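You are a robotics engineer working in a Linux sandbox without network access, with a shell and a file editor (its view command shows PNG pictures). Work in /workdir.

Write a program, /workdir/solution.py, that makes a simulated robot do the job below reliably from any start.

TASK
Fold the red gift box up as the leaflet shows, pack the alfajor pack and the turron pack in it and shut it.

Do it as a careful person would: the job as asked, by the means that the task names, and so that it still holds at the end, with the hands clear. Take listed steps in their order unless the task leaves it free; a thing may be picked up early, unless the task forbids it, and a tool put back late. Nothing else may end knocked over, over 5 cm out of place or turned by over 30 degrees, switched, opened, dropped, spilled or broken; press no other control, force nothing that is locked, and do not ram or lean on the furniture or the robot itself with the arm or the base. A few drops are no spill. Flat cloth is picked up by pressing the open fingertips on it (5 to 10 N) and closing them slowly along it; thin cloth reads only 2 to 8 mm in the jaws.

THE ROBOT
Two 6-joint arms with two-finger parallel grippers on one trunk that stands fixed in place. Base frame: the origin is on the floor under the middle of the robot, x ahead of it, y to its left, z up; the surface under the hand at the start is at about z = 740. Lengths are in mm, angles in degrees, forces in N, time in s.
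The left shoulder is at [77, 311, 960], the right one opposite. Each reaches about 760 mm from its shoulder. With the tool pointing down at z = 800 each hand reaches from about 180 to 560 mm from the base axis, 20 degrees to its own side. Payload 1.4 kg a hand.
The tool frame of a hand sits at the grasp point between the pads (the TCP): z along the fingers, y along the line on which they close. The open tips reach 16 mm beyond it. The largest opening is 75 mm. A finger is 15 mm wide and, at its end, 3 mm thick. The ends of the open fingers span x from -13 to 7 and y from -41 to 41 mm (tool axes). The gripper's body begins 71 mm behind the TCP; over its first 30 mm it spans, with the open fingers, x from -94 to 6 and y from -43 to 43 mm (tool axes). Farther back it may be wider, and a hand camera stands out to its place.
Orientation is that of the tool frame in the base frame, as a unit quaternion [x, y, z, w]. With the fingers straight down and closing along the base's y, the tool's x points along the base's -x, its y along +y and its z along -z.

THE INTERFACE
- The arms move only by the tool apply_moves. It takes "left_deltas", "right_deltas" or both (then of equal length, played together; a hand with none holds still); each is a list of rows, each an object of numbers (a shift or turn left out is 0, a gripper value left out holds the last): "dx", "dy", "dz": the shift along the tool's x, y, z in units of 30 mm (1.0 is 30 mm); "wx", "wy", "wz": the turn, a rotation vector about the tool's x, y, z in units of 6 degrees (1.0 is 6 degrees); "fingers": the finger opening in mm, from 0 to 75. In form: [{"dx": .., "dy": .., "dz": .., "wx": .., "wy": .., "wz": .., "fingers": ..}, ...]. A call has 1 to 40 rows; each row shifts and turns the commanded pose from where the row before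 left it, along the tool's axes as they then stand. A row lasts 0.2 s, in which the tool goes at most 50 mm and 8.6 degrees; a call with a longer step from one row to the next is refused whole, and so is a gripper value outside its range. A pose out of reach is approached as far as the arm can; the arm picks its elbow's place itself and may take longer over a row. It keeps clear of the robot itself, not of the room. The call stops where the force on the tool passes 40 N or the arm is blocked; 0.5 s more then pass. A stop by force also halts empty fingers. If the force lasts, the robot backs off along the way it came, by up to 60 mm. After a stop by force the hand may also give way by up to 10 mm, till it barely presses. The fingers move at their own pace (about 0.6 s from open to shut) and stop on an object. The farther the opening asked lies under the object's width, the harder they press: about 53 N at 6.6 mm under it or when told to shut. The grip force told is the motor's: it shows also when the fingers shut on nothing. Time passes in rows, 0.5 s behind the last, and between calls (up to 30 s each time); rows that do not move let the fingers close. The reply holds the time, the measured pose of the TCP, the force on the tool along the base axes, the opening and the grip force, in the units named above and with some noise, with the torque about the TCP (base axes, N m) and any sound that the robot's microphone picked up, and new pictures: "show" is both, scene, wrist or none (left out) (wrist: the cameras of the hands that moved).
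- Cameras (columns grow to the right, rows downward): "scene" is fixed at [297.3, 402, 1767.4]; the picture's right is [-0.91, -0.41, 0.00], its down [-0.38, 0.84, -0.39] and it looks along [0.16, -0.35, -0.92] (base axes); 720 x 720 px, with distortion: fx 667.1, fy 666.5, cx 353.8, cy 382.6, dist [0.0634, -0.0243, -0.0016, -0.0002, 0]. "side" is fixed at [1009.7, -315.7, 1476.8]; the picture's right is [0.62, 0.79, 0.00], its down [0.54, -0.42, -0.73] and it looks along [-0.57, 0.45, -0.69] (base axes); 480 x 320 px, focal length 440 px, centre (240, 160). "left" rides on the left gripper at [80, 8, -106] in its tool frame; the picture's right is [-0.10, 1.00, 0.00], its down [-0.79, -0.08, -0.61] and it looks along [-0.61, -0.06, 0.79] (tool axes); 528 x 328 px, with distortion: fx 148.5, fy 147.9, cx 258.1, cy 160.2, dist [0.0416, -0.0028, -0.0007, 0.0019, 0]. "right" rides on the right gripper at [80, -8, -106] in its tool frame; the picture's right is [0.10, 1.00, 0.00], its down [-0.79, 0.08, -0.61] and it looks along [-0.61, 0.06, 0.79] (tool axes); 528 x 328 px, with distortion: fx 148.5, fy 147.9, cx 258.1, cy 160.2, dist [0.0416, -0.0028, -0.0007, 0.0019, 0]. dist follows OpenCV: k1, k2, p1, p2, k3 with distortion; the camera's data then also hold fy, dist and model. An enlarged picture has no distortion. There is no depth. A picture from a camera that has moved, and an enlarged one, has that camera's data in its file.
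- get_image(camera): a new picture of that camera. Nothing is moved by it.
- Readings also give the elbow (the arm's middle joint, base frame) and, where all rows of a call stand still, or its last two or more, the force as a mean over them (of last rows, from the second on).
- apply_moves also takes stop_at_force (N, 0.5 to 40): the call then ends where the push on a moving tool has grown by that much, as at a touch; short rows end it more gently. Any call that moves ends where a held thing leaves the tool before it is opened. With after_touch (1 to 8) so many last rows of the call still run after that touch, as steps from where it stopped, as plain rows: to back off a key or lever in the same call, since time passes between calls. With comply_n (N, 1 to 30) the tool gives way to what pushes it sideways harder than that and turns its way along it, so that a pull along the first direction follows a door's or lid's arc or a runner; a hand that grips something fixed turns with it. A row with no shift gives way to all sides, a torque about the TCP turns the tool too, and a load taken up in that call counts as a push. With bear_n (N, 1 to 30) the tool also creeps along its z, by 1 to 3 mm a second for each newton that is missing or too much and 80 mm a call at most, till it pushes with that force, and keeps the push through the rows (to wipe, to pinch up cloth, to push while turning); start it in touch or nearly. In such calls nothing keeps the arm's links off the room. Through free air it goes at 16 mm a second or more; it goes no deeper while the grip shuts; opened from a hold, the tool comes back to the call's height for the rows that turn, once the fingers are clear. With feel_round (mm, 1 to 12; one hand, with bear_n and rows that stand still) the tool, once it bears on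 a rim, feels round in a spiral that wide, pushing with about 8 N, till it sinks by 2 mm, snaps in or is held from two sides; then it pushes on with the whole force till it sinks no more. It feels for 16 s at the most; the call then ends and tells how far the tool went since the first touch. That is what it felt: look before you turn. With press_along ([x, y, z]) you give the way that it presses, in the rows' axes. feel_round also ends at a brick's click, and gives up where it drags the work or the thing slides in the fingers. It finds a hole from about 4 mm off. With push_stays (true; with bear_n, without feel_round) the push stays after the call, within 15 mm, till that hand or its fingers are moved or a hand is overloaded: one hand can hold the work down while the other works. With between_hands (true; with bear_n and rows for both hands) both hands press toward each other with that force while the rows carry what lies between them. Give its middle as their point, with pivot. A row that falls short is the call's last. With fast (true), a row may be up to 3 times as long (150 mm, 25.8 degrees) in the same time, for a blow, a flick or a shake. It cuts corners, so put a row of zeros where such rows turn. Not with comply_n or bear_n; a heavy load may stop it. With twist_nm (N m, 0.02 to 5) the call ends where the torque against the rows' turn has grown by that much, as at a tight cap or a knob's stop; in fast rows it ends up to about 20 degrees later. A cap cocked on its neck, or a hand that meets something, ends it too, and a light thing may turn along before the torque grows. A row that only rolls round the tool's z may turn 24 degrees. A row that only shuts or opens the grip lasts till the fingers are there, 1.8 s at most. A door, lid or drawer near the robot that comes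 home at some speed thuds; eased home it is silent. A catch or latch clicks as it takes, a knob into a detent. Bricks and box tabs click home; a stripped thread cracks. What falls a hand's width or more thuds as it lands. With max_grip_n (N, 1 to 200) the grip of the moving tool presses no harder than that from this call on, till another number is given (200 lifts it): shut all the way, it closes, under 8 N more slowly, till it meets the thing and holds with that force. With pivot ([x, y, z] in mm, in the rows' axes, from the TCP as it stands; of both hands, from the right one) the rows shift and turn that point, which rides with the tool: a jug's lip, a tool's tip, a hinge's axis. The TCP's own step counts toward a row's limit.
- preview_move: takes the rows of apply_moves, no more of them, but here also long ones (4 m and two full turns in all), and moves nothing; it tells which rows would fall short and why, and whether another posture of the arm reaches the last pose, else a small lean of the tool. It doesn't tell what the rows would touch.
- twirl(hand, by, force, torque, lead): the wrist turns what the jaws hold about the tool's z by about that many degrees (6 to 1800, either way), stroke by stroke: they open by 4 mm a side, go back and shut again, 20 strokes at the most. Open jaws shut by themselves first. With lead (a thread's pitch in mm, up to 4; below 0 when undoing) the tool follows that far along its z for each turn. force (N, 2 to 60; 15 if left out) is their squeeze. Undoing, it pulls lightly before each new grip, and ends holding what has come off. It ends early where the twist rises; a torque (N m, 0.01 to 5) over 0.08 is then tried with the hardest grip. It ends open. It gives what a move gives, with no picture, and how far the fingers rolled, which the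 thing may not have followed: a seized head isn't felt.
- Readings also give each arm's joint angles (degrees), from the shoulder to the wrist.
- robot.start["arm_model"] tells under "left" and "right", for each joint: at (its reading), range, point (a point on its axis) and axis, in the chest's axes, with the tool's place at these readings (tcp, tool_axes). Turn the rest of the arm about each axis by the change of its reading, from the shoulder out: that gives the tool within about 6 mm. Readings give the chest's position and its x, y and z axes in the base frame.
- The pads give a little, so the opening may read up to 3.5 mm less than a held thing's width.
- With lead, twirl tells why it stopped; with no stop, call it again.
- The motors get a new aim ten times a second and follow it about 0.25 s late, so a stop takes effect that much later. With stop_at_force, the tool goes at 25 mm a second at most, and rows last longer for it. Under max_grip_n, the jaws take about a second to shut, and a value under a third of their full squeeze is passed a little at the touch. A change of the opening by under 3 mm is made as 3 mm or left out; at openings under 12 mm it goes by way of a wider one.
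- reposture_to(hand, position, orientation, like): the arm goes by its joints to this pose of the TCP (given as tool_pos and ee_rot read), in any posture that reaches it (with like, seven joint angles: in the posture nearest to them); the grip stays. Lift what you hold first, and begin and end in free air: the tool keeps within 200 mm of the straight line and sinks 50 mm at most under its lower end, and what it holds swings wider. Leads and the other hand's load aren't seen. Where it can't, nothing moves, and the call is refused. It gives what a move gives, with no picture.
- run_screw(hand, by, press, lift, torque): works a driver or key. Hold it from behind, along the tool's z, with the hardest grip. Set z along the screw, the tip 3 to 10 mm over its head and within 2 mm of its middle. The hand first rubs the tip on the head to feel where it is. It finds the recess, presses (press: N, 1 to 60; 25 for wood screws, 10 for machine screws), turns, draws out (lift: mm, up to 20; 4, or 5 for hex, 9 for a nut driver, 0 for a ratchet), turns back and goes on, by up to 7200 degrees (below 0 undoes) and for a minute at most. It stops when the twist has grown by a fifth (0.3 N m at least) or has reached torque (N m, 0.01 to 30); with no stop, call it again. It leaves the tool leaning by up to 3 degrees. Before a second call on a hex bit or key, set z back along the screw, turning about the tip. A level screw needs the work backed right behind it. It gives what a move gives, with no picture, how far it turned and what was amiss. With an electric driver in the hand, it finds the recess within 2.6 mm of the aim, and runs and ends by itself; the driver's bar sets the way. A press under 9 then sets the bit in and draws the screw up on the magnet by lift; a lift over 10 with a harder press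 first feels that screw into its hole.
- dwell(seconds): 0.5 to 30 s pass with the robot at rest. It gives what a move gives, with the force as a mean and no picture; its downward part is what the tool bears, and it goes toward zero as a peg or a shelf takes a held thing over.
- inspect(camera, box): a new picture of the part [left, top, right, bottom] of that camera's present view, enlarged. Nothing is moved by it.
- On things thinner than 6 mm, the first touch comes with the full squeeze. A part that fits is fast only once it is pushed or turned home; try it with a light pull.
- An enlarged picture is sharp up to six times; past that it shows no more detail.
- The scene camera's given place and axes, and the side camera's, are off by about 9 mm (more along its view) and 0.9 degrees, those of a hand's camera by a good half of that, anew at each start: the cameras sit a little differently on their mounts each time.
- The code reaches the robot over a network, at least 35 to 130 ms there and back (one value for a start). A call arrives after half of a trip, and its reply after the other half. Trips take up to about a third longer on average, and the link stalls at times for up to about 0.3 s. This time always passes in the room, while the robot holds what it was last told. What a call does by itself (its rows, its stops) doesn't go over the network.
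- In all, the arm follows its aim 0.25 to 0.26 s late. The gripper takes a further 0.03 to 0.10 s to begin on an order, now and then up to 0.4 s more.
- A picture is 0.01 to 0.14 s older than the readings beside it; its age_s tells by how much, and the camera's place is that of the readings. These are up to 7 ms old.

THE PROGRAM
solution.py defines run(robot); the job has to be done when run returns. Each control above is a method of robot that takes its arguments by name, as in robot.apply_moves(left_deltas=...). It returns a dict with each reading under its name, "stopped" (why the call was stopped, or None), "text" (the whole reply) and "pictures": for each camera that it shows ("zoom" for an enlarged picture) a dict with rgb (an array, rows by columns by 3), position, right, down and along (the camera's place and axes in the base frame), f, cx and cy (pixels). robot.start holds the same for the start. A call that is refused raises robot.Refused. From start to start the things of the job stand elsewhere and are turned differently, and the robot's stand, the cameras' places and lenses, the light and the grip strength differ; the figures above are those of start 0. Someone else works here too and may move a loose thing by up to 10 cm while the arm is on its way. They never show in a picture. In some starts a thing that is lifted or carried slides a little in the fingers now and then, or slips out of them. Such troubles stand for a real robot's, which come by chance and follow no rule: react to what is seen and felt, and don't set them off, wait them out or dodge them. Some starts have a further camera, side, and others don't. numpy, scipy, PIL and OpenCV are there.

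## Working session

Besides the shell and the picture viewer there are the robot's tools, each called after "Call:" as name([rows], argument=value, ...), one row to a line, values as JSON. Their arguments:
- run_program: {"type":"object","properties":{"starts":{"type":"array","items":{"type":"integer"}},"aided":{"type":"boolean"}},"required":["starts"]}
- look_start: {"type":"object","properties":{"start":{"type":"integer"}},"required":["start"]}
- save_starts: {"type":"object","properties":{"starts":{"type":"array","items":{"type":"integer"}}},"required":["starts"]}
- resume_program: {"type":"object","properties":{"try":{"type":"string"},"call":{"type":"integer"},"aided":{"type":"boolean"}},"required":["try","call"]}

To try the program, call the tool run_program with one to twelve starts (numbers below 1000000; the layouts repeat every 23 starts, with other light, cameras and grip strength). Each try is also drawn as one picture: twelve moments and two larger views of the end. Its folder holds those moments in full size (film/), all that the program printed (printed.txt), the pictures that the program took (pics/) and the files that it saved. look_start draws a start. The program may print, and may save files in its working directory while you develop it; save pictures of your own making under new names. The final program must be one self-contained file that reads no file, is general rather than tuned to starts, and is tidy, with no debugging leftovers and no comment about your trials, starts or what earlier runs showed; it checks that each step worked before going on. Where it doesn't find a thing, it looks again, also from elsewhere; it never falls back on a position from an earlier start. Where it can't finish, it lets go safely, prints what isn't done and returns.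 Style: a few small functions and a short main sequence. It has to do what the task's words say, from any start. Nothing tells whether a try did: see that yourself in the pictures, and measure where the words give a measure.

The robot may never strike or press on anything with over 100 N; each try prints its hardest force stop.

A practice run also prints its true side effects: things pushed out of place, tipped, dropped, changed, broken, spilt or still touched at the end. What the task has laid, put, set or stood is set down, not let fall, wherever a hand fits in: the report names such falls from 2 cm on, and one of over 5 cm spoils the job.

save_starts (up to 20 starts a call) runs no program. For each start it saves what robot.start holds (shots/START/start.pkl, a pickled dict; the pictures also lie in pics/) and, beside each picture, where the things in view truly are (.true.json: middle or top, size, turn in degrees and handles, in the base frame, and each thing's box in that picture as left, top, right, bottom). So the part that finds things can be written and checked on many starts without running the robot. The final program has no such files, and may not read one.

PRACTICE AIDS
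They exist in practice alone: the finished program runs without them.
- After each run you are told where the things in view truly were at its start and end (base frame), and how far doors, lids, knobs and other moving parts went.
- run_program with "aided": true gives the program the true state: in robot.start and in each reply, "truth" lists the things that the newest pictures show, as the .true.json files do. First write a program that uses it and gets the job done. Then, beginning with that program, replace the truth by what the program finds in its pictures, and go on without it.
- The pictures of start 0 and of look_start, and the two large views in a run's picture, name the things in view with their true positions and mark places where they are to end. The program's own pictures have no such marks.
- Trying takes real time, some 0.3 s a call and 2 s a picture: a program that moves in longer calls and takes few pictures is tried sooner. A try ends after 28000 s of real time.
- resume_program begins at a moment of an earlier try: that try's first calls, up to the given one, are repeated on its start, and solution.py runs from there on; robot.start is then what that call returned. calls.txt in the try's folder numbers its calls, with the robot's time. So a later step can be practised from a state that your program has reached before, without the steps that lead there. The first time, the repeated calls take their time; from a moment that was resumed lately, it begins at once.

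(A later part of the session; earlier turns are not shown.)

Call:
run_program(starts=[208,209,210,211,212,213,214,215,216,217,218,224], aided=true)

```text
start 208: the program ran to its end; ended at 742 s after 427 calls; force stops 0; side effects: none; picture: runs/075_start208/film.png
truly, at the start (base frame, mm): red gift box middle [376.0, 114.0, 741.0], turned 145.0 degrees; alfajor pack middle [403.0, -330.0, 758.0], turned 36.0 degrees; red gift box inside top [374.0, 110.0, 743.0], turned 145.0 degrees; turron pack middle [351.0, -257.0, 758.0], turned 36.0 degrees; sweets board middle [377.0, -294.0, 744.0], turned 36.0 degrees; red gift box left lid wing middle [359.0, -96.0, 741.0], turned to 0.0 degrees (shut 90.0, open 0.0); red gift box tuck flap middle [223.0, -106.0, 741.0], turned to -0.0 degrees (shut 90.0, open 0.0); red gift box right front ear middle [333.0, 254.0, 741.0], turned to -0.0 degrees (shut 90.0, open 0.0); red gift box left back ear middle [420.0, -27.0, 741.0], turned to 0.0 degrees (shut 90.0, open 0.0); red gift box lid middle [272.0, -35.0, 741.0], turned to -0.0 degrees (shut 90.0, open 0.0); red gift box right inner wall middle [215.0, 227.0, 741.0], turned to 0.0 degrees (shut 90.0, open 0.0); red gift box right wall top middle [243.0, 206.0, 741.0], turned to 0.0 degrees (shut 90.0, open 0.0); red gift box front wall middle [428.0, 188.0, 741.0], turned to 0.0 degrees (shut 90.0, open 0.0); red gift box right outer wall middle [273.0, 186.0, 741.0], turned to -0.0 degrees (shut 90.0, open 0.0); red gift box back wall middle [324.0, 38.0, 741.0], turned to -0.0 degrees (shut 90.0, open 0.0); red gift box left inner wall middle [538.0, 1.0, 741.0], turned to 0.0 degrees (shut 90.0, open 0.0)
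truly, at the end (base frame, mm): red gift box middle [443.0, 74.0, 741.0], turned -85.0 degrees; alfajor pack middle [443.0, 107.0, 753.0], turned 5.0 degrees; red gift box inside top [447.0, 75.0, 743.0], turned -85.0 degrees; turron pack middle [449.0, 44.0, 753.0], turned 5.0 degrees; sweets board middle [377.0, -294.0, 744.0], turned 36.0 degrees; red gift box left wall top middle [436.0, 164.0, 807.0], turned to 81.1 degrees (shut 90.0, open 0.0); red gift box left front ear middle [403.0, 161.0, 773.0], turned to 89.5 degrees (shut 90.0, open 0.0); red gift box left outer wall middle [435.0, 167.0, 774.0], turned to 89.6 degrees (shut 90.0, open 0.0); red gift box left inner wall middle [436.0, 160.0, 776.0], turned to 98.2 degrees (shut 90.0, open 0.0); red gift box left lid wing middle [437.0, 156.0, 780.0], turned to 89.1 degrees (shut 90.0, open 0.0)
truly, parts that move: red gift box left lid wing turns from 90 (shut) to 0 (open) degrees: 0 at the start, -0.3 to 118 on the way, 89.1 at the end; red gift box tuck flap turns from 90 (shut) to 0 (open) degrees: -0 at the start, -13.5 to 125.1 on the way, 88.5 at the end; red gift box right front ear turns from 90 (shut) to 0 (open) degrees: -0 at the start, -14.8 to 133.6 on the way, 89.5 at the end; red gift box left back ear turns from 90 (shut) to 0 (open) degrees: 0 at the start, -10.6 to 134 on the way, 89.5 at the end; red gift box lid turns from 90 (shut) to 0 (open) degrees: -0 at the start, -3.7 to 91.2 on the way, 91.1 at the end; red gift box right inner wall turns from 90 (shut) to 0 (open) degrees: 0 at the start, 0 to 110.1 on the way, 99.3 at the end; red gift box right wall top turns from 90 (shut) to 0 (open) degrees: 0 at the start, -0.3 to 97.9 on the way, 80 at the end; red gift box front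 wall turns from 90 (shut) to 0 (open) degrees: 0 at the start, 0 to 142.1 on the way, 89.2 at the end

start 209: the program ran to its end; ended at 840 s after 484 calls; force stops 1, the hardest at 43 N; side effects: none; picture: runs/075_start209/film.png
truly, at the start (base frame, mm): red gift box middle [469.0, 257.0, 741.0], turned -114.0 degrees; alfajor pack middle [450.0, -123.0, 758.0], turned 161.0 degrees; red gift box inside top [473.0, 255.0, 743.0], turned -114.0 degrees; turron pack middle [420.0, -208.0, 758.0], turned 161.0 degrees; red gift box left front ear middle [435.0, 400.0, 741.0], turned to -0.0 degrees (shut 90.0, open 0.0); sweets board middle [435.0, -165.0, 744.0], turned 161.0 degrees; red gift box front wall middle [386.0, 294.0, 741.0], turned to 0.0 degrees (shut 90.0, open 0.0); red gift box left outer wall middle [521.0, 372.0, 741.0], turned to -0.0 degrees (shut 90.0, open 0.0); red gift box left wall top middle [535.0, 405.0, 741.0], turned to 0.0 degrees (shut 90.0, open 0.0); red gift box left inner wall middle [550.0, 437.0, 741.0], turned to 0.0 degrees (shut 90.0, open 0.0); red gift box right front ear middle [340.0, 188.0, 741.0], turned to -0.0 degrees (shut 90.0, open 0.0)
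truly, at the end (base frame, mm): red gift box middle [430.0, 55.0, 741.0], turned -83.0 degrees; alfajor pack middle [428.0, 87.0, 753.0], turned -173.0 degrees; red gift box inside top [434.0, 55.0, 743.0], turned -83.0 degrees; turron pack middle [437.0, 23.0, 753.0], turned -173.0 degrees; red gift box left wall top middle [419.0, 144.0, 807.0], turned to 82.4 degrees (shut 90.0, open 0.0); red gift box left front ear middle [386.0, 140.0, 773.0], turned to 89.5 degrees (shut 90.0, open 0.0); sweets board middle [435.0, -165.0, 744.0], turned 161.0 degrees; red gift box left outer wall middle [419.0, 148.0, 774.0], turned to 89.6 degrees (shut 90.0, open 0.0); red gift box left inner wall middle [420.0, 141.0, 775.0], turned to 96.9 degrees (shut 90.0, open 0.0); red gift box left lid wing middle [421.0, 137.0, 780.0], turned to 89.1 degrees (shut 90.0, open 0.0)
truly, parts that move: red gift box left front ear turns from 90 (shut) to 0 (open) degrees: -0 at the start, -13.7 to 135.3 on the way, 89.5 at the end; red gift box front wall turns from 90 (shut) to 0 (open) degrees: 0 at the start, -0.1 to 141.5 on the way, 89.2 at the end; red gift box left outer wall turns from 90 (shut) to 0 (open) degrees: -0 at the start, -0.6 to 90.4 on the way, 89.6 at the end; red gift box left wall top turns from 90 (shut) to 0 (open) degrees: 0 at the start, -0.3 to 99.1 on the way, 82.4 at the end; red gift box left inner wall turns from 90 (shut) to 0 (open) degrees: 0 at the start, -0.1 to 111.3 on the way, 96.9 at the end; red gift box right front ear turns from 90 (shut) to 0 (open) degrees: -0 at the start, -13.7 to 140.3 on the way, 89.5 at the end; red gift box right outer wall turns from 90 (shut) to 0 (open) degrees: -0 at the start, -0 to 94 on the way, 89.6 at the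 end; red gift box back wall turns from 90 (shut) to 0 (open) degrees: -0 at the start, -0.2 to 139.1 on the way, 91.2 at the end

start 210: the program ran to its end; ended at 736 s after 413 calls; force stops 0; side effects: none; picture: runs/075_start210/film.png
truly, at the start (base frame, mm): red gift box middle [480.0, 198.0, 741.0], turned -34.0 degrees; alfajor pack middle [366.0, -137.0, 758.0], turned -51.0 degrees; red gift box inside top [482.0, 202.0, 743.0], turned -34.0 degrees; turron pack middle [436.0, -81.0, 758.0], turned -51.0 degrees; red gift box left outer wall middle [375.0, 268.0, 741.0], turned to -0.0 degrees (shut 90.0, open 0.0); red gift box left front ear middle [333.0, 188.0, 741.0], turned to -0.0 degrees (shut 90.0, open 0.0); red gift box left wall top middle [345.0, 288.0, 741.0], turned to 0.0 degrees (shut 90.0, open 0.0); red gift box front wall middle [429.0, 122.0, 741.0], turned to 0.0 degrees (shut 90.0, open 0.0); red gift box left inner wall middle [316.0, 308.0, 741.0], turned to 0.0 degrees (shut 90.0, open 0.0); red gift box left back ear middle [433.0, 338.0, 741.0], turned to 0.0 degrees (shut 90.0, open 0.0); red gift box back wall middle [531.0, 275.0, 741.0], turned to -0.0 degrees (shut 90.0, open 0.0); red gift box right front ear middle [527.0, 59.0, 741.0], turned to -0.0 degrees (shut 90.0, open 0.0); red gift box right outer wall middle [585.0, 128.0, 741.0], turned to -0.0 degrees (shut 90.0, open 0.0); red gift box left lid wing middle [493.0, 409.0, 741.0], turned to 0.0 degrees (shut 90.0, open 0.0); red gift box lid middle [581.0, 349.0, 741.0], turned to -0.0 degrees (shut 90.0, open 0.0); red gift box right back ear middle [627.0, 209.0, 741.0], turned to 0.0 degrees (shut 90.0, open 0.0)
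truly, at the end (base frame, mm): red gift box middle [437.0, 118.0, 741.0], turned -88.0 degrees; alfajor pack middle [440.0, 148.0, 753.0], turned 2.0 degrees; red gift box inside top [441.0, 118.0, 743.0], turned -88.0 degrees; turron pack middle [439.0, 85.0, 753.0], turned 2.0 degrees; red gift box left wall top middle [434.0, 208.0, 807.0], turned to 80.6 degrees (shut 90.0, open 0.0); red gift box left front ear middle [401.0, 207.0, 773.0], turned to 89.5 degrees (shut 90.0, open 0.0); red gift box left outer wall middle [434.0, 212.0, 774.0], turned to 89.6 degrees (shut 90.0, open 0.0); red gift box left inner wall middle [434.0, 205.0, 776.0], turned to 98.7 degrees (shut 90.0, open 0.0); red gift box left lid wing middle [435.0, 201.0, 780.0], turned to 89.1 degrees (shut 90.0, open 0.0); red gift box left back ear middle [466.0, 209.0, 772.0], turned to 89.5 degrees (shut 90.0, open 0.0); red gift box front wall middle [378.0, 116.0, 774.0], turned to 89.2 degrees (shut 90.0, open 0.0); red gift box tuck flap middle [381.0, 116.0, 773.0], turned to 88.5 degrees (shut 90.0, open 0.0)
truly, parts that move: red gift box left outer wall turns from 90 (shut) to 0 (open) degrees: -0 at the start, -0.5 to 90.3 on the way, 89.6 at the end; red gift box left front ear turns from 90 (shut) to 0 (open) degrees: -0 at the start, -9.3 to 135.7 on the way, 89.5 at the end; red gift box left wall top turns from 90 (shut) to 0 (open) degrees: 0 at the start, -0.3 to 98.3 on the way, 80.6 at the end; red gift box front wall turns from 90 (shut) to 0 (open) degrees: 0 at the start, 0 to 139.4 on the way, 89.2 at the end; red gift box left inner wall turns from 90 (shut) to 0 (open) degrees: 0 at the start, -0.1 to 108.8 on the way, 98.7 at the end; red gift box left back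 ear turns from 90 (shut) to 0 (open) degrees: 0 at the start, -4.7 to 135.4 on the way, 89.5 at the end; red gift box back wall turns from 90 (shut) to 0 (open) degrees: -0 at the start, -0.1 to 137 on the way, 91.2 at the end; red gift box right front ear turns from 90 (shut) to 0 (open) degrees: -0 at the start, -9.3 to 133.3 on the way, 89.5 at the end

start 211: the program ran to its end; ended at 731 s after 399 calls; force stops 0; side effects: none; picture: runs/075_start211/film.png
truly, at the start (base frame, mm): red gift box middle [465.0, 211.0, 741.0], turned -8.0 degrees; alfajor pack middle [456.0, -183.0, 758.0], turned 44.0 degrees; red gift box inside top [465.0, 215.0, 743.0], turned -8.0 degrees; turron pack middle [394.0, -119.0, 758.0], turned 44.0 degrees; red gift box left front ear middle [337.0, 139.0, 741.0], turned to -0.0 degrees (shut 90.0, open 0.0); red gift box left wall top middle [305.0, 234.0, 741.0], turned to -0.0 degrees (shut 90.0, open 0.0); red gift box left outer wall middle [340.0, 229.0, 741.0], turned to -0.0 degrees (shut 90.0, open 0.0); red gift box left inner wall middle [270.0, 240.0, 741.0], turned to -0.0 degrees (shut 90.0, open 0.0); red gift box front wall middle [451.0, 121.0, 741.0], turned to 0.0 degrees (shut 90.0, open 0.0); red gift box left back ear middle [363.0, 317.0, 741.0], turned to 0.0 degrees (shut 90.0, open 0.0); red gift box back wall middle [478.0, 302.0, 741.0], turned to -0.0 degrees (shut 90.0, open 0.0); red gift box right front ear middle [567.0, 105.0, 741.0], turned to -0.0 degrees (shut 90.0, open 0.0); red gift box left lid wing middle [386.0, 406.0, 741.0], turned to 0.0 degrees (shut 90.0, open 0.0); red gift box right outer wall middle [589.0, 192.0, 741.0], turned to -0.0 degrees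 (shut 90.0, open 0.0); sweets board middle [425.0, -151.0, 744.0], turned 44.0 degrees; red gift box lid middle [491.0, 390.0, 741.0], turned to -0.0 degrees (shut 90.0, open 0.0)
truly, at the end (base frame, mm): red gift box middle [449.0, 85.0, 741.0], turned -87.0 degrees; alfajor pack middle [450.0, 117.0, 753.0], turned 4.0 degrees; red gift box inside top [453.0, 85.0, 743.0], turned -87.0 degrees; turron pack middle [454.0, 53.0, 753.0], turned 3.0 degrees; red gift box left wall top middle [443.0, 175.0, 807.0], turned to 80.9 degrees (shut 90.0, open 0.0); red gift box left front ear middle [410.0, 173.0, 773.0], turned to 89.5 degrees (shut 90.0, open 0.0); red gift box left outer wall middle [443.0, 179.0, 774.0], turned to 89.6 degrees (shut 90.0, open 0.0); red gift box left inner wall middle [444.0, 171.0, 776.0], turned to 98.4 degrees (shut 90.0, open 0.0); red gift box left lid wing middle [445.0, 168.0, 780.0], turned to 89.1 degrees (shut 90.0, open 0.0); red gift box left back ear middle [475.0, 177.0, 772.0], turned to 89.5 degrees (shut 90.0, open 0.0); sweets board middle [425.0, -151.0, 744.0], turned 44.0 degrees
truly, parts that move: red gift box left front ear turns from 90 (shut) to 0 (open) degrees: -0 at the start, -12.1 to 137.4 on the way, 89.5 at the end; red gift box left wall top turns from 90 (shut) to 0 (open) degrees: -0 at the start, -0.5 to 98.2 on the way, 80.9 at the end; red gift box left outer wall turns from 90 (shut) to 0 (open) degrees: -0 at the start, -0.8 to 90.3 on the way, 89.6 at the end; red gift box left inner wall turns from 90 (shut) to 0 (open) degrees: -0 at the start, -0.1 to 108.6 on the way, 98.4 at the end; red gift box front wall turns from 90 (shut) to 0 (open) degrees: 0 at the start, 0 to 140.7 on the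 way, 89.2 at the end; red gift box left back ear turns from 90 (shut) to 0 (open) degrees: 0 at the start, -11.4 to 130.8 on the way, 89.5 at the end; red gift box back wall turns from 90 (shut) to 0 (open) degrees: -0 at the start, -1 to 140.4 on the way, 91.1 at the end; red gift box right front ear turns from 90 (shut) to 0 (open) degrees: -0 at the start, -12.1 to 135.4 on the way, 89.5 at the end

start 212: the program ran to its end; ended at 754 s after 414 calls; force stops 2, the hardest at 40 N; side effects: none; picture: runs/075_start212/film.png
truly, at the start (base frame, mm): red gift box middle [436.0, 165.0, 741.0], turned -73.0 degrees; alfajor pack middle [378.0, -213.0, 758.0], turned -73.0 degrees; red gift box inside top [439.0, 166.0, 743.0], turned -73.0 degrees; turron pack middle [464.0, -186.0, 758.0], turned -73.0 degrees; red gift box front wall middle [348.0, 139.0, 741.0], turned to 0.0 degrees (shut 90.0, open 0.0); red gift box left front ear middle [316.0, 251.0, 741.0], turned to -0.0 degrees (shut 90.0, open 0.0); red gift box left outer wall middle [400.0, 286.0, 741.0], turned to -0.0 degrees (shut 90.0, open 0.0); red gift box right front ear middle [382.0, 28.0, 741.0], turned to -0.0 degrees (shut 90.0, open 0.0); red gift box left wall top middle [390.0, 320.0, 741.0], turned to 0.0 degrees (shut 90.0, open 0.0); red gift box right outer wall middle [471.0, 44.0, 741.0], turned to -0.0 degrees (shut 90.0, open 0.0); red gift box back wall middle [523.0, 191.0, 741.0], turned to -0.0 degrees (shut 90.0, open 0.0); red gift box left back ear middle [489.0, 302.0, 741.0], turned to 0.0 degrees (shut 90.0, open 0.0); red gift box left inner wall middle [380.0, 354.0, 741.0], turned to 0.0 degrees (shut 90.0, open 0.0); sweets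 board middle [421.0, -199.0, 744.0], turned -73.0 degrees; red gift box right wall top middle [482.0, 10.0, 741.0], turned to 0.0 degrees (shut 90.0, open 0.0); red gift box right back ear middle [555.0, 79.0, 741.0], turned to 0.0 degrees (shut 90.0, open 0.0)
truly, at the end (base frame, mm): red gift box middle [437.0, 63.0, 741.0], turned -88.0 degrees; alfajor pack middle [438.0, 94.0, 753.0], turned 2.0 degrees; red gift box inside top [441.0, 63.0, 743.0], turned -88.0 degrees; turron pack middle [439.0, 35.0, 753.0], turned -178.0 degrees; red gift box left wall top middle [434.0, 153.0, 807.0], turned to 81.5 degrees (shut 90.0, open 0.0); sweets board middle [421.0, -199.0, 744.0], turned -73.0 degrees; red gift box left front ear middle [401.0, 152.0, 773.0], turned to 89.5 degrees (shut 90.0, open 0.0); red gift box left outer wall middle [434.0, 156.0, 774.0], turned to 89.6 degrees (shut 90.0, open 0.0); red gift box left inner wall middle [434.0, 149.0, 776.0], turned to 97.8 degrees (shut 90.0, open 0.0); red gift box left lid wing middle [435.0, 145.0, 780.0], turned to 89.1 degrees (shut 90.0, open 0.0); red gift box left back ear middle [466.0, 154.0, 772.0], turned to 89.5 degrees (shut 90.0, open 0.0)
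truly, parts that move: red gift box front wall turns from 90 (shut) to 0 (open) degrees: 0 at the start, -0.1 to 140.4 on the way, 89.2 at the end; red gift box left front ear turns from 90 (shut) to 0 (open) degrees: -0 at the start, -11.3 to 139 on the way, 89.5 at the end; red gift box left outer wall turns from 90 (shut) to 0 (open) degrees: -0 at the start, -0 to 90.4 on the way, 89.6 at the end; red gift box right front ear turns from 90 (shut) to 0 (open) degrees: -0 at the start, -11.3 to 132.1 on the way, 89.5 at the end; red gift box left wall top turns from 90 (shut) to 0 (open) degrees: 0 at the start, -0.3 to 98.4 on the way, 81.5 at the end; red gift box right outer wall turns from 90 (shut) to 0 (open) degrees: -0 at the start, -0 to 94.1 on the way, 89.7 at the end; red gift box back wall turns from 90 (shut) to 0 (open) degrees: -0 at the start, -0.2 to 138.7 on the way, 91.2 at the end; red gift box left back ear turns from 90 (shut) to 0 (open) degrees: 0 at the start, -7.8 to 134.4 on the way, 89.5 at the end

start 213: the program ran to its end; ended at 684 s after 389 calls; force stops 0; side effects: none; picture: runs/075_start213/film.png
truly, at the start (base frame, mm): red gift box middle [442.0, 113.0, 741.0], turned -122.0 degrees; alfajor pack middle [537.0, -306.0, 758.0], turned 93.0 degrees; red gift box inside top [445.0, 111.0, 743.0], turned -122.0 degrees; turron pack middle [447.0, -311.0, 758.0], turned 93.0 degrees; red gift box right front ear middle [304.0, 62.0, 741.0], turned to -0.0 degrees (shut 90.0, open 0.0); red gift box front wall middle [365.0, 161.0, 741.0], turned to 0.0 degrees (shut 90.0, open 0.0); red gift box right outer wall middle [376.0, 6.0, 741.0], turned to -0.0 degrees (shut 90.0, open 0.0); red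 gift box right wall top middle [357.0, -24.0, 741.0], turned to 0.0 degrees (shut 90.0, open 0.0); red gift box right inner wall middle [338.0, -54.0, 741.0], turned to 0.0 degrees (shut 90.0, open 0.0); red gift box right back ear middle [457.0, -33.0, 741.0], turned to 0.0 degrees (shut 90.0, open 0.0); red gift box left front ear middle [427.0, 260.0, 741.0], turned to -0.0 degrees (shut 90.0, open 0.0); red gift box back wall middle [520.0, 65.0, 741.0], turned to -0.0 degrees (shut 90.0, open 0.0); red gift box left outer wall middle [509.0, 220.0, 741.0], turned to -0.0 degrees (shut 90.0, open 0.0); red gift box left wall top middle [528.0, 251.0, 741.0], turned to 0.0 degrees (shut 90.0, open 0.0); red gift box left back ear middle [580.0, 164.0, 741.0], turned to 0.0 degrees (shut 90.0, open 0.0); red gift box right lid wing middle [541.0, -73.0, 741.0], turned to 0.0 degrees (shut 90.0, open 0.0)
truly, at the end (base frame, mm): red gift box middle [448.0, 62.0, 741.0], turned -87.0 degrees; alfajor pack middle [447.0, 91.0, 753.0], turned -177.0 degrees; red gift box inside top [452.0, 62.0, 743.0], turned -87.0 degrees; turron pack middle [450.0, 30.0, 753.0], turned -176.0 degrees; sweets board middle [492.0, -308.0, 744.0], turned 93.0 degrees; red gift box left wall top middle [443.0, 152.0, 807.0], turned to 87.7 degrees (shut 90.0, open 0.0); red gift box left front ear middle [410.0, 150.0, 773.0], turned to 89.5 degrees (shut 90.0, open 0.0); red gift box left outer wall middle [442.0, 155.0, 774.0], turned to 89.6 degrees (shut 90.0, open 0.0); red gift box left inner wall middle [443.0, 148.0, 775.0], turned to 91.6 degrees (shut 90.0, open 0.0); red gift box left lid wing middle [444.0, 144.0, 780.0], turned to 89.1 degrees (shut 90.0, open 0.0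)
truly, parts that move: red gift box right front ear turns from 90 (shut) to 0 (open) degrees: -0 at the start, -7.6 to 132.4 on the way, 89.5 at the end; red gift box front wall turns from 90 (shut) to 0 (open) degrees: 0 at the start, 0 to 138.6 on the way, 89.2 at the end; red gift box right outer wall turns from 90 (shut) to 0 (open) degrees: -0 at the start, -0 to 94.1 on the way, 89.6 at the end; red gift box right wall top turns from 90 (shut) to 0 (open) degrees: 0 at the start, -0.3 to 98.5 on the way, 82.4 at the end; red gift box right inner wall turns from 90 (shut) to 0 (open) degrees: 0 at the start, 0 to 107 on the way, 96.9 at the end; red gift box right back ear turns from 90 (shut) to 0 (open) degrees: 0 at the start, -5 to 128 on the way, 89.5 at the end; red gift box left front ear turns from 90 (shut) to 0 (open) degrees: -0 at the start, -7.6 to 137.9 on the way, 89.5 at the end; red gift box back wall turns from 90 (shut) to 0 (open) degrees: -0 at the start, -0 to 137.2 on the way, 91.2 at the end

start 214: the program ran to its end; ended at 716 s after 380 calls; force stops 0; side effects: none; picture: runs/075_start214/film.png
truly, at the start (base frame, mm): red gift box middle [497.0, 104.0, 741.0], turned -3.0 degrees; alfajor pack middle [556.0, -221.0, 758.0], turned 104.0 degrees; red gift box inside top [497.0, 108.0, 743.0], turned -3.0 degrees; turron pack middle [469.0, -243.0, 758.0], turned 104.0 degrees; red gift box left lid wing middle [400.0, 292.0, 741.0], turned to 0.0 degrees (shut 90.0, open 0.0); red gift box tuck flap middle [511.0, 372.0, 741.0], turned to -0.0 degrees (shut 90.0, open 0.0); red gift box left back ear middle [386.0, 200.0, 741.0], turned to 0.0 degrees (shut 90.0, open 0.0); red gift box lid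 middle [506.0, 286.0, 741.0], turned to -0.0 degrees (shut 90.0, open 0.0); red gift box left inner wall middle [300.0, 114.0, 741.0], turned to -0.0 degrees (shut 90.0, open 0.0); red gift box back wall middle [502.0, 196.0, 741.0], turned to -0.0 degrees (shut 90.0, open 0.0); red gift box left wall top middle [335.0, 113.0, 741.0], turned to -0.0 degrees (shut 90.0, open 0.0); red gift box left outer wall middle [371.0, 111.0, 741.0], turned to -0.0 degrees (shut 90.0, open 0.0); sweets board middle [512.0, -232.0, 744.0], turned 104.0 degrees; red gift box right lid wing middle [612.0, 281.0, 741.0], turned to 0.0 degrees (shut 90.0, open 0.0)
truly, at the end (base frame, mm): red gift box middle [421.0, 76.0, 741.0], turned -82.0 degrees; alfajor pack middle [418.0, 106.0, 753.0], turned -172.0 degrees; red gift box inside top [425.0, 76.0, 743.0], turned -82.0 degrees; turron pack middle [430.0, 43.0, 753.0], turned -172.0 degrees; red gift box left wall top middle [409.0, 165.0, 807.0], turned to 80.5 degrees (shut 90.0, open 0.0); red gift box left front ear middle [376.0, 160.0, 773.0], turned to 89.5 degrees (shut 90.0, open 0.0); red gift box left outer wall middle [408.0, 168.0, 774.0], turned to 89.6 degrees (shut 90.0, open 0.0); red gift box left inner wall middle [409.0, 161.0, 776.0], turned to 98.8 degrees (shut 90.0, open 0.0); red gift box left lid wing middle [410.0, 158.0, 780.0], turned to 89.1 degrees (shut 90.0, open 0.0); red gift box left back ear middle [440.0, 170.0, 772.0], turned to 89.5 degrees (shut 90.0, open 0.0); sweets board middle [512.0, -232.0, 744.0], turned 104.0 degrees
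truly, parts that move: red gift box left lid wing turns from 90 (shut) to 0 (open) degrees: 0 at the start, 0 to 124.1 on the way, 89.1 at the end; red gift box tuck flap turns from 90 (shut) to 0 (open) degrees: -0 at the start, -13.4 to 124.4 on the way, 88.5 at the end; red gift box left back ear turns from 90 (shut) to 0 (open) degrees: 0 at the start, -11.7 to 131.6 on the way, 89.5 at the end; red gift box lid turns from 90 (shut) to 0 (open) degrees: -0 at the start, -2.4 to 91.1 on the way, 91.1 at the end; red gift box left inner wall turns from 90 (shut) to 0 (open) degrees: -0 at the start, -0 to 109.1 on the way, 98.8 at the end; red gift box back wall turns from 90 (shut) to 0 (open) degrees: -0 at the start, -0.1 to 140.5 on the way, 91.2 at the end; red gift box left wall top turns from 90 (shut) to 0 (open) degrees: -0 at the start, -0.1 to 98.2 on the way, 80.5 at the end; red gift box left outer wall turns from 90 (shut) to 0 (open) degrees: -0 at the start, -0 to 90.3 on the way, 89.6 at the end

start 215: the program ran to its end; ended at 662 s after 353 calls; force stops 0; side effects: none; picture: runs/075_start215/film.png
truly, at the start (base frame, mm): red gift box middle [539.0, 106.0, 741.0], turned 27.0 degrees; alfajor pack middle [407.0, -253.0, 758.0], turned -134.0 degrees; red gift box inside top [537.0, 110.0, 743.0], turned 27.0 degrees; turron pack middle [471.0, -316.0, 758.0], turned -134.0 degrees; red gift box tuck flap middle [416.0, 344.0, 741.0], turned to -0.0 degrees (shut 90.0, open 0.0); sweets board middle [439.0, -284.0, 744.0], turned -134.0 degrees; red gift box left lid wing middle [361.0, 219.0, 741.0], turned to 0.0 degrees (shut 90.0, open 0.0); red gift box lid middle [455.0, 267.0, 741.0], turned to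 -0.0 degrees (shut 90.0, open 0.0); red gift box right lid wing middle [549.0, 317.0, 741.0], turned to 0.0 degrees (shut 90.0, open 0.0); red gift box left back ear middle [394.0, 133.0, 741.0], turned to 0.0 degrees (shut 90.0, open 0.0); red gift box back wall middle [497.0, 188.0, 741.0], turned to -0.0 degrees (shut 90.0, open 0.0)
truly, at the end (base frame, mm): red gift box middle [435.0, 73.0, 741.0], turned -89.0 degrees; alfajor pack middle [436.0, 105.0, 753.0], turned -179.0 degrees; red gift box inside top [439.0, 73.0, 743.0], turned -89.0 degrees; turron pack middle [435.0, 42.0, 753.0], turned -179.0 degrees; sweets board middle [439.0, -284.0, 744.0], turned -134.0 degrees; red gift box left wall top middle [433.0, 163.0, 807.0], turned to 81.0 degrees (shut 90.0, open 0.0); red gift box left front ear middle [400.0, 162.0, 773.0], turned to 89.5 degrees (shut 90.0, open 0.0); red gift box left outer wall middle [433.0, 166.0, 774.0], turned to 89.6 degrees (shut 90.0, open 0.0); red gift box left inner wall middle [433.0, 159.0, 776.0], turned to 98.3 degrees (shut 90.0, open 0.0); red gift box left lid wing middle [434.0, 155.0, 780.0], turned to 89.1 degrees (shut 90.0, open 0.0); red gift box left back ear middle [465.0, 163.0, 772.0], turned to 89.5 degrees (shut 90.0, open 0.0)
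truly, parts that move: red gift box tuck flap turns from 90 (shut) to 0 (open) degrees: -0 at the start, -12.6 to 110.4 on the way, 88.5 at the end; red gift box left lid wing turns from 90 (shut) to 0 (open) degrees: 0 at the start, 0 to 126.1 on the way, 89.1 at the end; red gift box lid turns from 90 (shut) to 0 (open) degrees: -0 at the start, -2.3 to 91.1 on the way, 91.1 at the end; red gift box right lid wing turns from 90 (shut) to 0 (open) degrees: 0 at the start, -2.3 to 103 on the way, 89.1 at the end; red gift box left back ear turns from 90 (shut) to 0 (open) degrees: 0 at the start, -8.6 to 130.6 on the way, 89.5 at the end; red gift box back wall turns from 90 (shut) to 0 (open) degrees: -0 at the start, -0.2 to 139.1 on the way, 91.2 at the end; red gift box left outer wall turns from 90 (shut) to 0 (open) degrees: -0 at the start, -0 to 90.4 on the way, 89.6 at the end; red gift box left wall top turns from 90 (shut) to 0 (open) degrees: 0 at the start, -0.2 to 98.2 on the way, 81 at the end

start 216: the program ran to its end; ended at 826 s after 453 calls; force stops 0; side effects: none; picture: runs/075_start216/film.png
truly, at the start (base frame, mm): red gift box middle [462.0, 107.0, 741.0], turned -48.0 degrees; alfajor pack middle [494.0, -148.0, 758.0], turned 177.0 degrees; red gift box inside top [465.0, 110.0, 743.0], turned -48.0 degrees; turron pack middle [488.0, -238.0, 758.0], turned 177.0 degrees; red gift box left outer wall middle [378.0, 201.0, 741.0], turned to -0.0 degrees (shut 90.0, open 0.0); red gift box left wall top middle [354.0, 228.0, 741.0], turned to 0.0 degrees (shut 90.0, open 0.0); red gift box left front ear middle [317.0, 133.0, 741.0], turned to -0.0 degrees (shut 90.0, open 0.0); red gift box left inner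 wall middle [330.0, 254.0, 741.0], turned to 0.0 degrees (shut 90.0, open 0.0); red gift box left back ear middle [451.0, 254.0, 741.0], turned to 0.0 degrees (shut 90.0, open 0.0); red gift box front wall middle [394.0, 46.0, 741.0], turned to 0.0 degrees (shut 90.0, open 0.0); red gift box back wall middle [530.0, 169.0, 741.0], turned to -0.0 degrees (shut 90.0, open 0.0); red gift box left lid wing middle [526.0, 308.0, 741.0], turned to 0.0 degrees (shut 90.0, open 0.0); red gift box right front ear middle [473.0, -39.0, 741.0], turned to -0.0 degrees (shut 90.0, open 0.0); red gift box lid middle [597.0, 229.0, 741.0], turned to -0.0 degrees (shut 90.0, open 0.0); red gift box right outer wall middle [547.0, 14.0, 741.0], turned to -0.0 degrees (shut 90.0, open 0.0); red gift box right back ear middle [607.0, 82.0, 741.0], turned to 0.0 degrees (shut 90.0, open 0.0)
truly, at the end (base frame, mm): red gift box middle [445.0, 70.0, 741.0], turned -86.0 degrees; alfajor pack middle [446.0, 100.0, 753.0], turned -175.0 degrees; red gift box inside top [449.0, 70.0, 743.0], turned -86.0 degrees; turron pack middle [451.0, 37.0, 753.0], turned -175.0 degrees; red gift box left wall top middle [438.0, 160.0, 807.0], turned to 80.8 degrees (shut 90.0, open 0.0); red gift box left front ear middle [405.0, 157.0, 773.0], turned to 89.5 degrees (shut 90.0, open 0.0); red gift box left outer wall middle [438.0, 163.0, 774.0], turned to 89.6 degrees (shut 90.0, open 0.0); red gift box left inner wall middle [439.0, 156.0, 776.0], turned to 98.5 degrees (shut 90.0, open 0.0); red gift box left lid wing middle [440.0, 152.0, 780.0], turned to 89.1 degrees (shut 90.0, open 0.0); sweets board middle [491.0, -193.0, 744.0], turned 177.0 degrees
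truly, parts that move: red gift box left outer wall turns from 90 (shut) to 0 (open) degrees: -0 at the start, -0 to 90.3 on the way, 89.6 at the end; red gift box left wall top turns from 90 (shut) to 0 (open) degrees: 0 at the start, -0.2 to 98.8 on the way, 80.8 at the end; red gift box left front ear turns from 90 (shut) to 0 (open) degrees: -0 at the start, -12.8 to 136.9 on the way, 89.5 at the end; red gift box left inner wall turns from 90 (shut) to 0 (open) degrees: 0 at the start, -0.1 to 109 on the way, 98.5 at the end; red gift box left back ear turns from 90 (shut) to 0 (open) degrees: 0 at the start, -4.7 to 130.9 on the way, 89.5 at the end; red gift box front wall turns from 90 (shut) to 0 (open) degrees: 0 at the start, 0 to 141.1 on the way, 89.2 at the end; red gift box back wall turns from 90 (shut) to 0 (open) degrees: -0 at the start, -0.1 to 137.1 on the way, 91.2 at the end; red gift box left lid wing turns from 90 (shut) to 0 (open) degrees: 0 at the start, -0.4 to 115.5 on the way, 89.1 at the end

start 217: the program ran to its end; ended at 768 s after 434 calls; force stops 0; side effects: none; picture: runs/075_start217/film.png
truly, at the start (base frame, mm): red gift box middle [488.0, 144.0, 741.0], turned 23.0 degrees; alfajor pack middle [410.0, -126.0, 758.0], turned -153.0 degrees; red gift box inside top [487.0, 148.0, 743.0], turned 23.0 degrees; turron pack middle [452.0, -206.0, 758.0], turned -153.0 degrees; red gift box left back ear middle [346.0, 181.0, 741.0], turned to 0.0 degrees (shut 90.0, open 0.0); red gift box left wall top middle [340.0, 80.0, 741.0], turned to 0.0 degrees (shut 90.0, open 0.0); red gift box left inner wall middle [307.0, 66.0, 741.0], turned to 0.0 degrees (shut 90.0, open 0.0); red gift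 box left outer wall middle [373.0, 94.0, 741.0], turned to -0.0 degrees (shut 90.0, open 0.0); red gift box left lid wing middle [319.0, 269.0, 741.0], turned to 0.0 degrees (shut 90.0, open 0.0); red gift box back wall middle [452.0, 228.0, 741.0], turned to -0.0 degrees (shut 90.0, open 0.0); red gift box left front ear middle [418.0, 15.0, 741.0], turned to -0.0 degrees (shut 90.0, open 0.0); red gift box lid middle [416.0, 311.0, 741.0], turned to -0.0 degrees (shut 90.0, open 0.0); red gift box tuck flap middle [382.0, 390.0, 741.0], turned to -0.0 degrees (shut 90.0, open 0.0); red gift box front wall middle [525.0, 61.0, 741.0], turned to 0.0 degrees (shut 90.0, open 0.0); red gift box right back ear middle [559.0, 273.0, 741.0], turned to 0.0 degrees (shut 90.0, open 0.0); red gift box right lid wing middle [513.0, 353.0, 741.0], turned to 0.0 degrees (shut 90.0, open 0.0)
truly, at the end (base frame, mm): red gift box middle [424.0, 71.0, 741.0], turned -88.0 degrees; alfajor pack middle [422.0, 101.0, 753.0], turned -178.0 degrees; red gift box inside top [428.0, 71.0, 743.0], turned -88.0 degrees; turron pack middle [429.0, 41.0, 753.0], turned -178.0 degrees; red gift box left wall top middle [421.0, 161.0, 807.0], turned to 81.1 degrees (shut 90.0, open 0.0); red gift box left front ear middle [388.0, 160.0, 773.0], turned to 89.5 degrees (shut 90.0, open 0.0); red gift box left outer wall middle [421.0, 165.0, 774.0], turned to 89.6 degrees (shut 90.0, open 0.0); red gift box left inner wall middle [421.0, 158.0, 776.0], turned to 98.1 degrees (shut 90.0, open 0.0); red gift box left lid wing middle [422.0, 154.0, 780.0], turned to 89.1 degrees (shut 90.0, open 0.0); red gift box left back ear middle [453.0, 163.0, 772.0], turned to 89.5 degrees (shut 90.0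, open 0.0); sweets board middle [431.0, -166.0, 744.0], turned -153.0 degrees
truly, parts that move: red gift box left back ear turns from 90 (shut) to 0 (open) degrees: 0 at the start, -11.4 to 132.4 on the way, 89.5 at the end; red gift box left wall top turns from 90 (shut) to 0 (open) degrees: 0 at the start, -0.4 to 98 on the way, 81.1 at the end; red gift box left inner wall turns from 90 (shut) to 0 (open) degrees: 0 at the start, 0 to 108.3 on the way, 98.1 at the end; red gift box left outer wall turns from 90 (shut) to 0 (open) degrees: -0 at the start, -0 to 90.3 on the way, 89.6 at the end; red gift box left lid wing turns from 90 (shut) to 0 (open) degrees: 0 at the start, -0.6 to 119.4 on the way, 89.1 at the end; red gift box back wall turns from 90 (shut) to 0 (open) degrees: -0 at the start, -0.2 to 140.4 on the way, 90.8 at the end; red gift box left front ear turns from 90 (shut) to 0 (open) degrees: -0 at the start, -8.4 to 139.5 on the way, 89.5 at the end; red gift box lid turns from 90 (shut) to 0 (open) degrees: -0 at the start, -3 to 91.5 on the way, 91.5 at the end

start 218: the program ran to its end; ended at 783 s after 446 calls; force stops 0; side effects: none; picture: runs/075_start218/film.png
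truly, at the start (base frame, mm): red gift box middle [354.0, 145.0, 741.0], turned -111.0 degrees; alfajor pack middle [429.0, -187.0, 758.0], turned 105.0 degrees; red gift box inside top [358.0, 143.0, 743.0], turned -111.0 degrees; turron pack middle [342.0, -210.0, 758.0], turned 105.0 degrees; red gift box right front ear middle [228.0, 69.0, 741.0], turned to -0.0 degrees (shut 90.0, open 0.0); red gift box right outer wall middle [308.0, 27.0, 741.0], turned to -0.0 degrees (shut 90.0, open 0.0); red gift box front wall middle [269.0, 178.0, 741.0], turned to 0.0 degrees (shut 90.0, open 0.0); red gift box right wall top middle [295.0, -6.0, 741.0], turned to 0.0 degrees (shut 90.0, open 0.0); red gift box right inner wall middle [282.0, -39.0, 741.0], turned to 0.0 degrees (shut 90.0, open 0.0); red gift box right back ear middle [396.0, 4.0, 741.0], turned to 0.0 degrees (shut 90.0, open 0.0); red gift box back wall middle [439.0, 111.0, 741.0], turned to -0.0 degrees (shut 90.0, open 0.0); red gift box left front ear middle [312.0, 286.0, 741.0], turned to -0.0 degrees (shut 90.0, open 0.0); red gift box left outer wall middle [400.0, 262.0, 741.0], turned to -0.0 degrees (shut 90.0, open 0.0); red gift box right lid wing middle [485.0, -20.0, 741.0], turned to 0.0 degrees (shut 90.0, open 0.0); red gift box left wall top middle [413.0, 296.0, 741.0], turned to 0.0 degrees (shut 90.0, open 0.0); red gift box left back ear middle [480.0, 220.0, 741.0], turned to 0.0 degrees (shut 90.0, open 0.0)
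truly, at the end (base frame, mm): red gift box middle [392.0, 81.0, 741.0], turned -87.0 degrees; alfajor pack middle [395.0, 112.0, 753.0], turned 3.0 degrees; red gift box inside top [396.0, 81.0, 743.0], turned -87.0 degrees; turron pack middle [398.0, 50.0, 753.0], turned 2.0 degrees; red gift box left wall top middle [387.0, 171.0, 807.0], turned to 81.1 degrees (shut 90.0, open 0.0); red gift box left front ear middle [354.0, 169.0, 773.0], turned to 89.5 degrees (shut 90.0, open 0.0); sweets board middle [385.0, -198.0, 744.0], turned 105.0 degrees; red gift box left outer wall middle [387.0, 174.0, 774.0], turned to 89.6 degrees (shut 90.0, open 0.0); red gift box left inner wall middle [388.0, 167.0, 776.0], turned to 98.2 degrees (shut 90.0, open 0.0); red gift box left lid wing middle [388.0, 163.0, 780.0], turned to 89.1 degrees (shut 90.0, open 0.0); red gift box left back ear middle [419.0, 173.0, 772.0], turned to 89.5 degrees (shut 90.0, open 0.0)
truly, parts that move: red gift box right front ear turns from 90 (shut) to 0 (open) degrees: -0 at the start, -11.4 to 133 on the way, 89.5 at the end; red gift box right outer wall turns from 90 (shut) to 0 (open) degrees: -0 at the start, -0.1 to 93.7 on the way, 89.6 at the end; red gift box front wall turns from 90 (shut) to 0 (open) degrees: 0 at the start, 0 to 140.4 on the way, 89.2 at the end; red gift box right wall top turns from 90 (shut) to 0 (open) degrees: 0 at the start, -0.2 to 98.6 on the way, 93.8 at the end; red gift box right inner wall turns from 90 (shut) to 0 (open) degrees: 0 at the start, 0 to 111.2 on the way, 85.6 at the end; red gift box right back ear turns from 90 (shut) to 0 (open) degrees: 0 at the start, -8.4 to 127.1 on the way, 89.5 at the end; red gift box back wall turns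 from 90 (shut) to 0 (open) degrees: -0 at the start, -0.1 to 139 on the way, 91.2 at the end; red gift box left front ear turns from 90 (shut) to 0 (open) degrees: -0 at the start, -11.4 to 138.4 on the way, 89.5 at the end

start 224: the program ran to its end; ended at 723 s after 386 calls; force stops 0; side effects: none; picture: runs/075_start224/film.png
truly, at the start (base frame, mm): red gift box middle [345.0, 132.0, 741.0], turned -22.0 degrees; alfajor pack middle [337.0, -234.0, 758.0], turned -94.0 degrees; red gift box inside top [346.0, 135.0, 743.0], turned -22.0 degrees; turron pack middle [427.0, -240.0, 758.0], turned -94.0 degrees; sweets board middle [382.0, -237.0, 744.0], turned -94.0 degrees; red gift box front wall middle [310.0, 47.0, 741.0], turned to 0.0 degrees (shut 90.0, open 0.0); red gift box left outer wall middle [228.0, 180.0, 741.0], turned to -0.0 degrees (shut 90.0, open 0.0); red gift box left front ear middle [203.0, 93.0, 741.0], turned to -0.0 degrees (shut 90.0, open 0.0); red gift box back wall middle [380.0, 216.0, 741.0], turned to -0.0 degrees (shut 90.0, open 0.0); red gift box right front ear middle [418.0, 4.0, 741.0], turned to -0.0 degrees (shut 90.0, open 0.0); red gift box right outer wall middle [461.0, 84.0, 741.0], turned to -0.0 degrees (shut 90.0, open 0.0); red gift box left wall top middle [195.0, 193.0, 741.0], turned to -0.0 degrees (shut 90.0, open 0.0); red gift box left back ear middle [272.0, 259.0, 741.0], turned to 0.0 degrees (shut 90.0, open 0.0); red gift box right wall top middle [494.0, 70.0, 741.0], turned to 0.0 degrees (shut 90.0, open 0.0); red gift box right back ear middle [487.0, 171.0, 741.0], turned to 0.0 degrees (shut 90.0, open 0.0); red gift box left inner wall middle [163.0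, 207.0, 741.0], turned to -0.0 degrees (shut 90.0, open 0.0)
truly, at the end (base frame, mm): red gift box middle [437.0, 55.0, 741.0], turned -91.0 degrees; alfajor pack middle [441.0, 85.0, 753.0], turned 180.0 degrees; red gift box inside top [441.0, 55.0, 743.0], turned -91.0 degrees; turron pack middle [438.0, 23.0, 753.0], turned 180.0 degrees; sweets board middle [382.0, -237.0, 744.0], turned -94.0 degrees
truly, parts that move: red gift box front wall turns from 90 (shut) to 0 (open) degrees: 0 at the start, 0 to 139.2 on the way, 89.2 at the end; red gift box left outer wall turns from 90 (shut) to 0 (open) degrees: -0 at the start, -0 to 90.3 on the way, 89.6 at the end; red gift box left front ear turns from 90 (shut) to 0 (open) degrees: -0 at the start, -8.8 to 135.4 on the way, 89.5 at the end; red gift box back wall turns from 90 (shut) to 0 (open) degrees: -0 at the start, -0.2 to 136.2 on the way, 91.2 at the end; red gift box right front ear turns from 90 (shut) to 0 (open) degrees: -0 at the start, -8.8 to 131.4 on the way, 89.5 at the end; red gift box right outer wall turns from 90 (shut) to 0 (open) degrees: -0 at the start, -0 to 94.8 on the way, 89.6 at the end; red gift box left wall top turns from 90 (shut) to 0 (open) degrees: -0 at the start, -0.2 to 98.4 on the way, 81.6 at the end; red gift box left back ear turns from 90 (shut) to 0 (open) degrees: 0 at the start, -3.4 to 134.4 on the way, 89.5 at the end
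```

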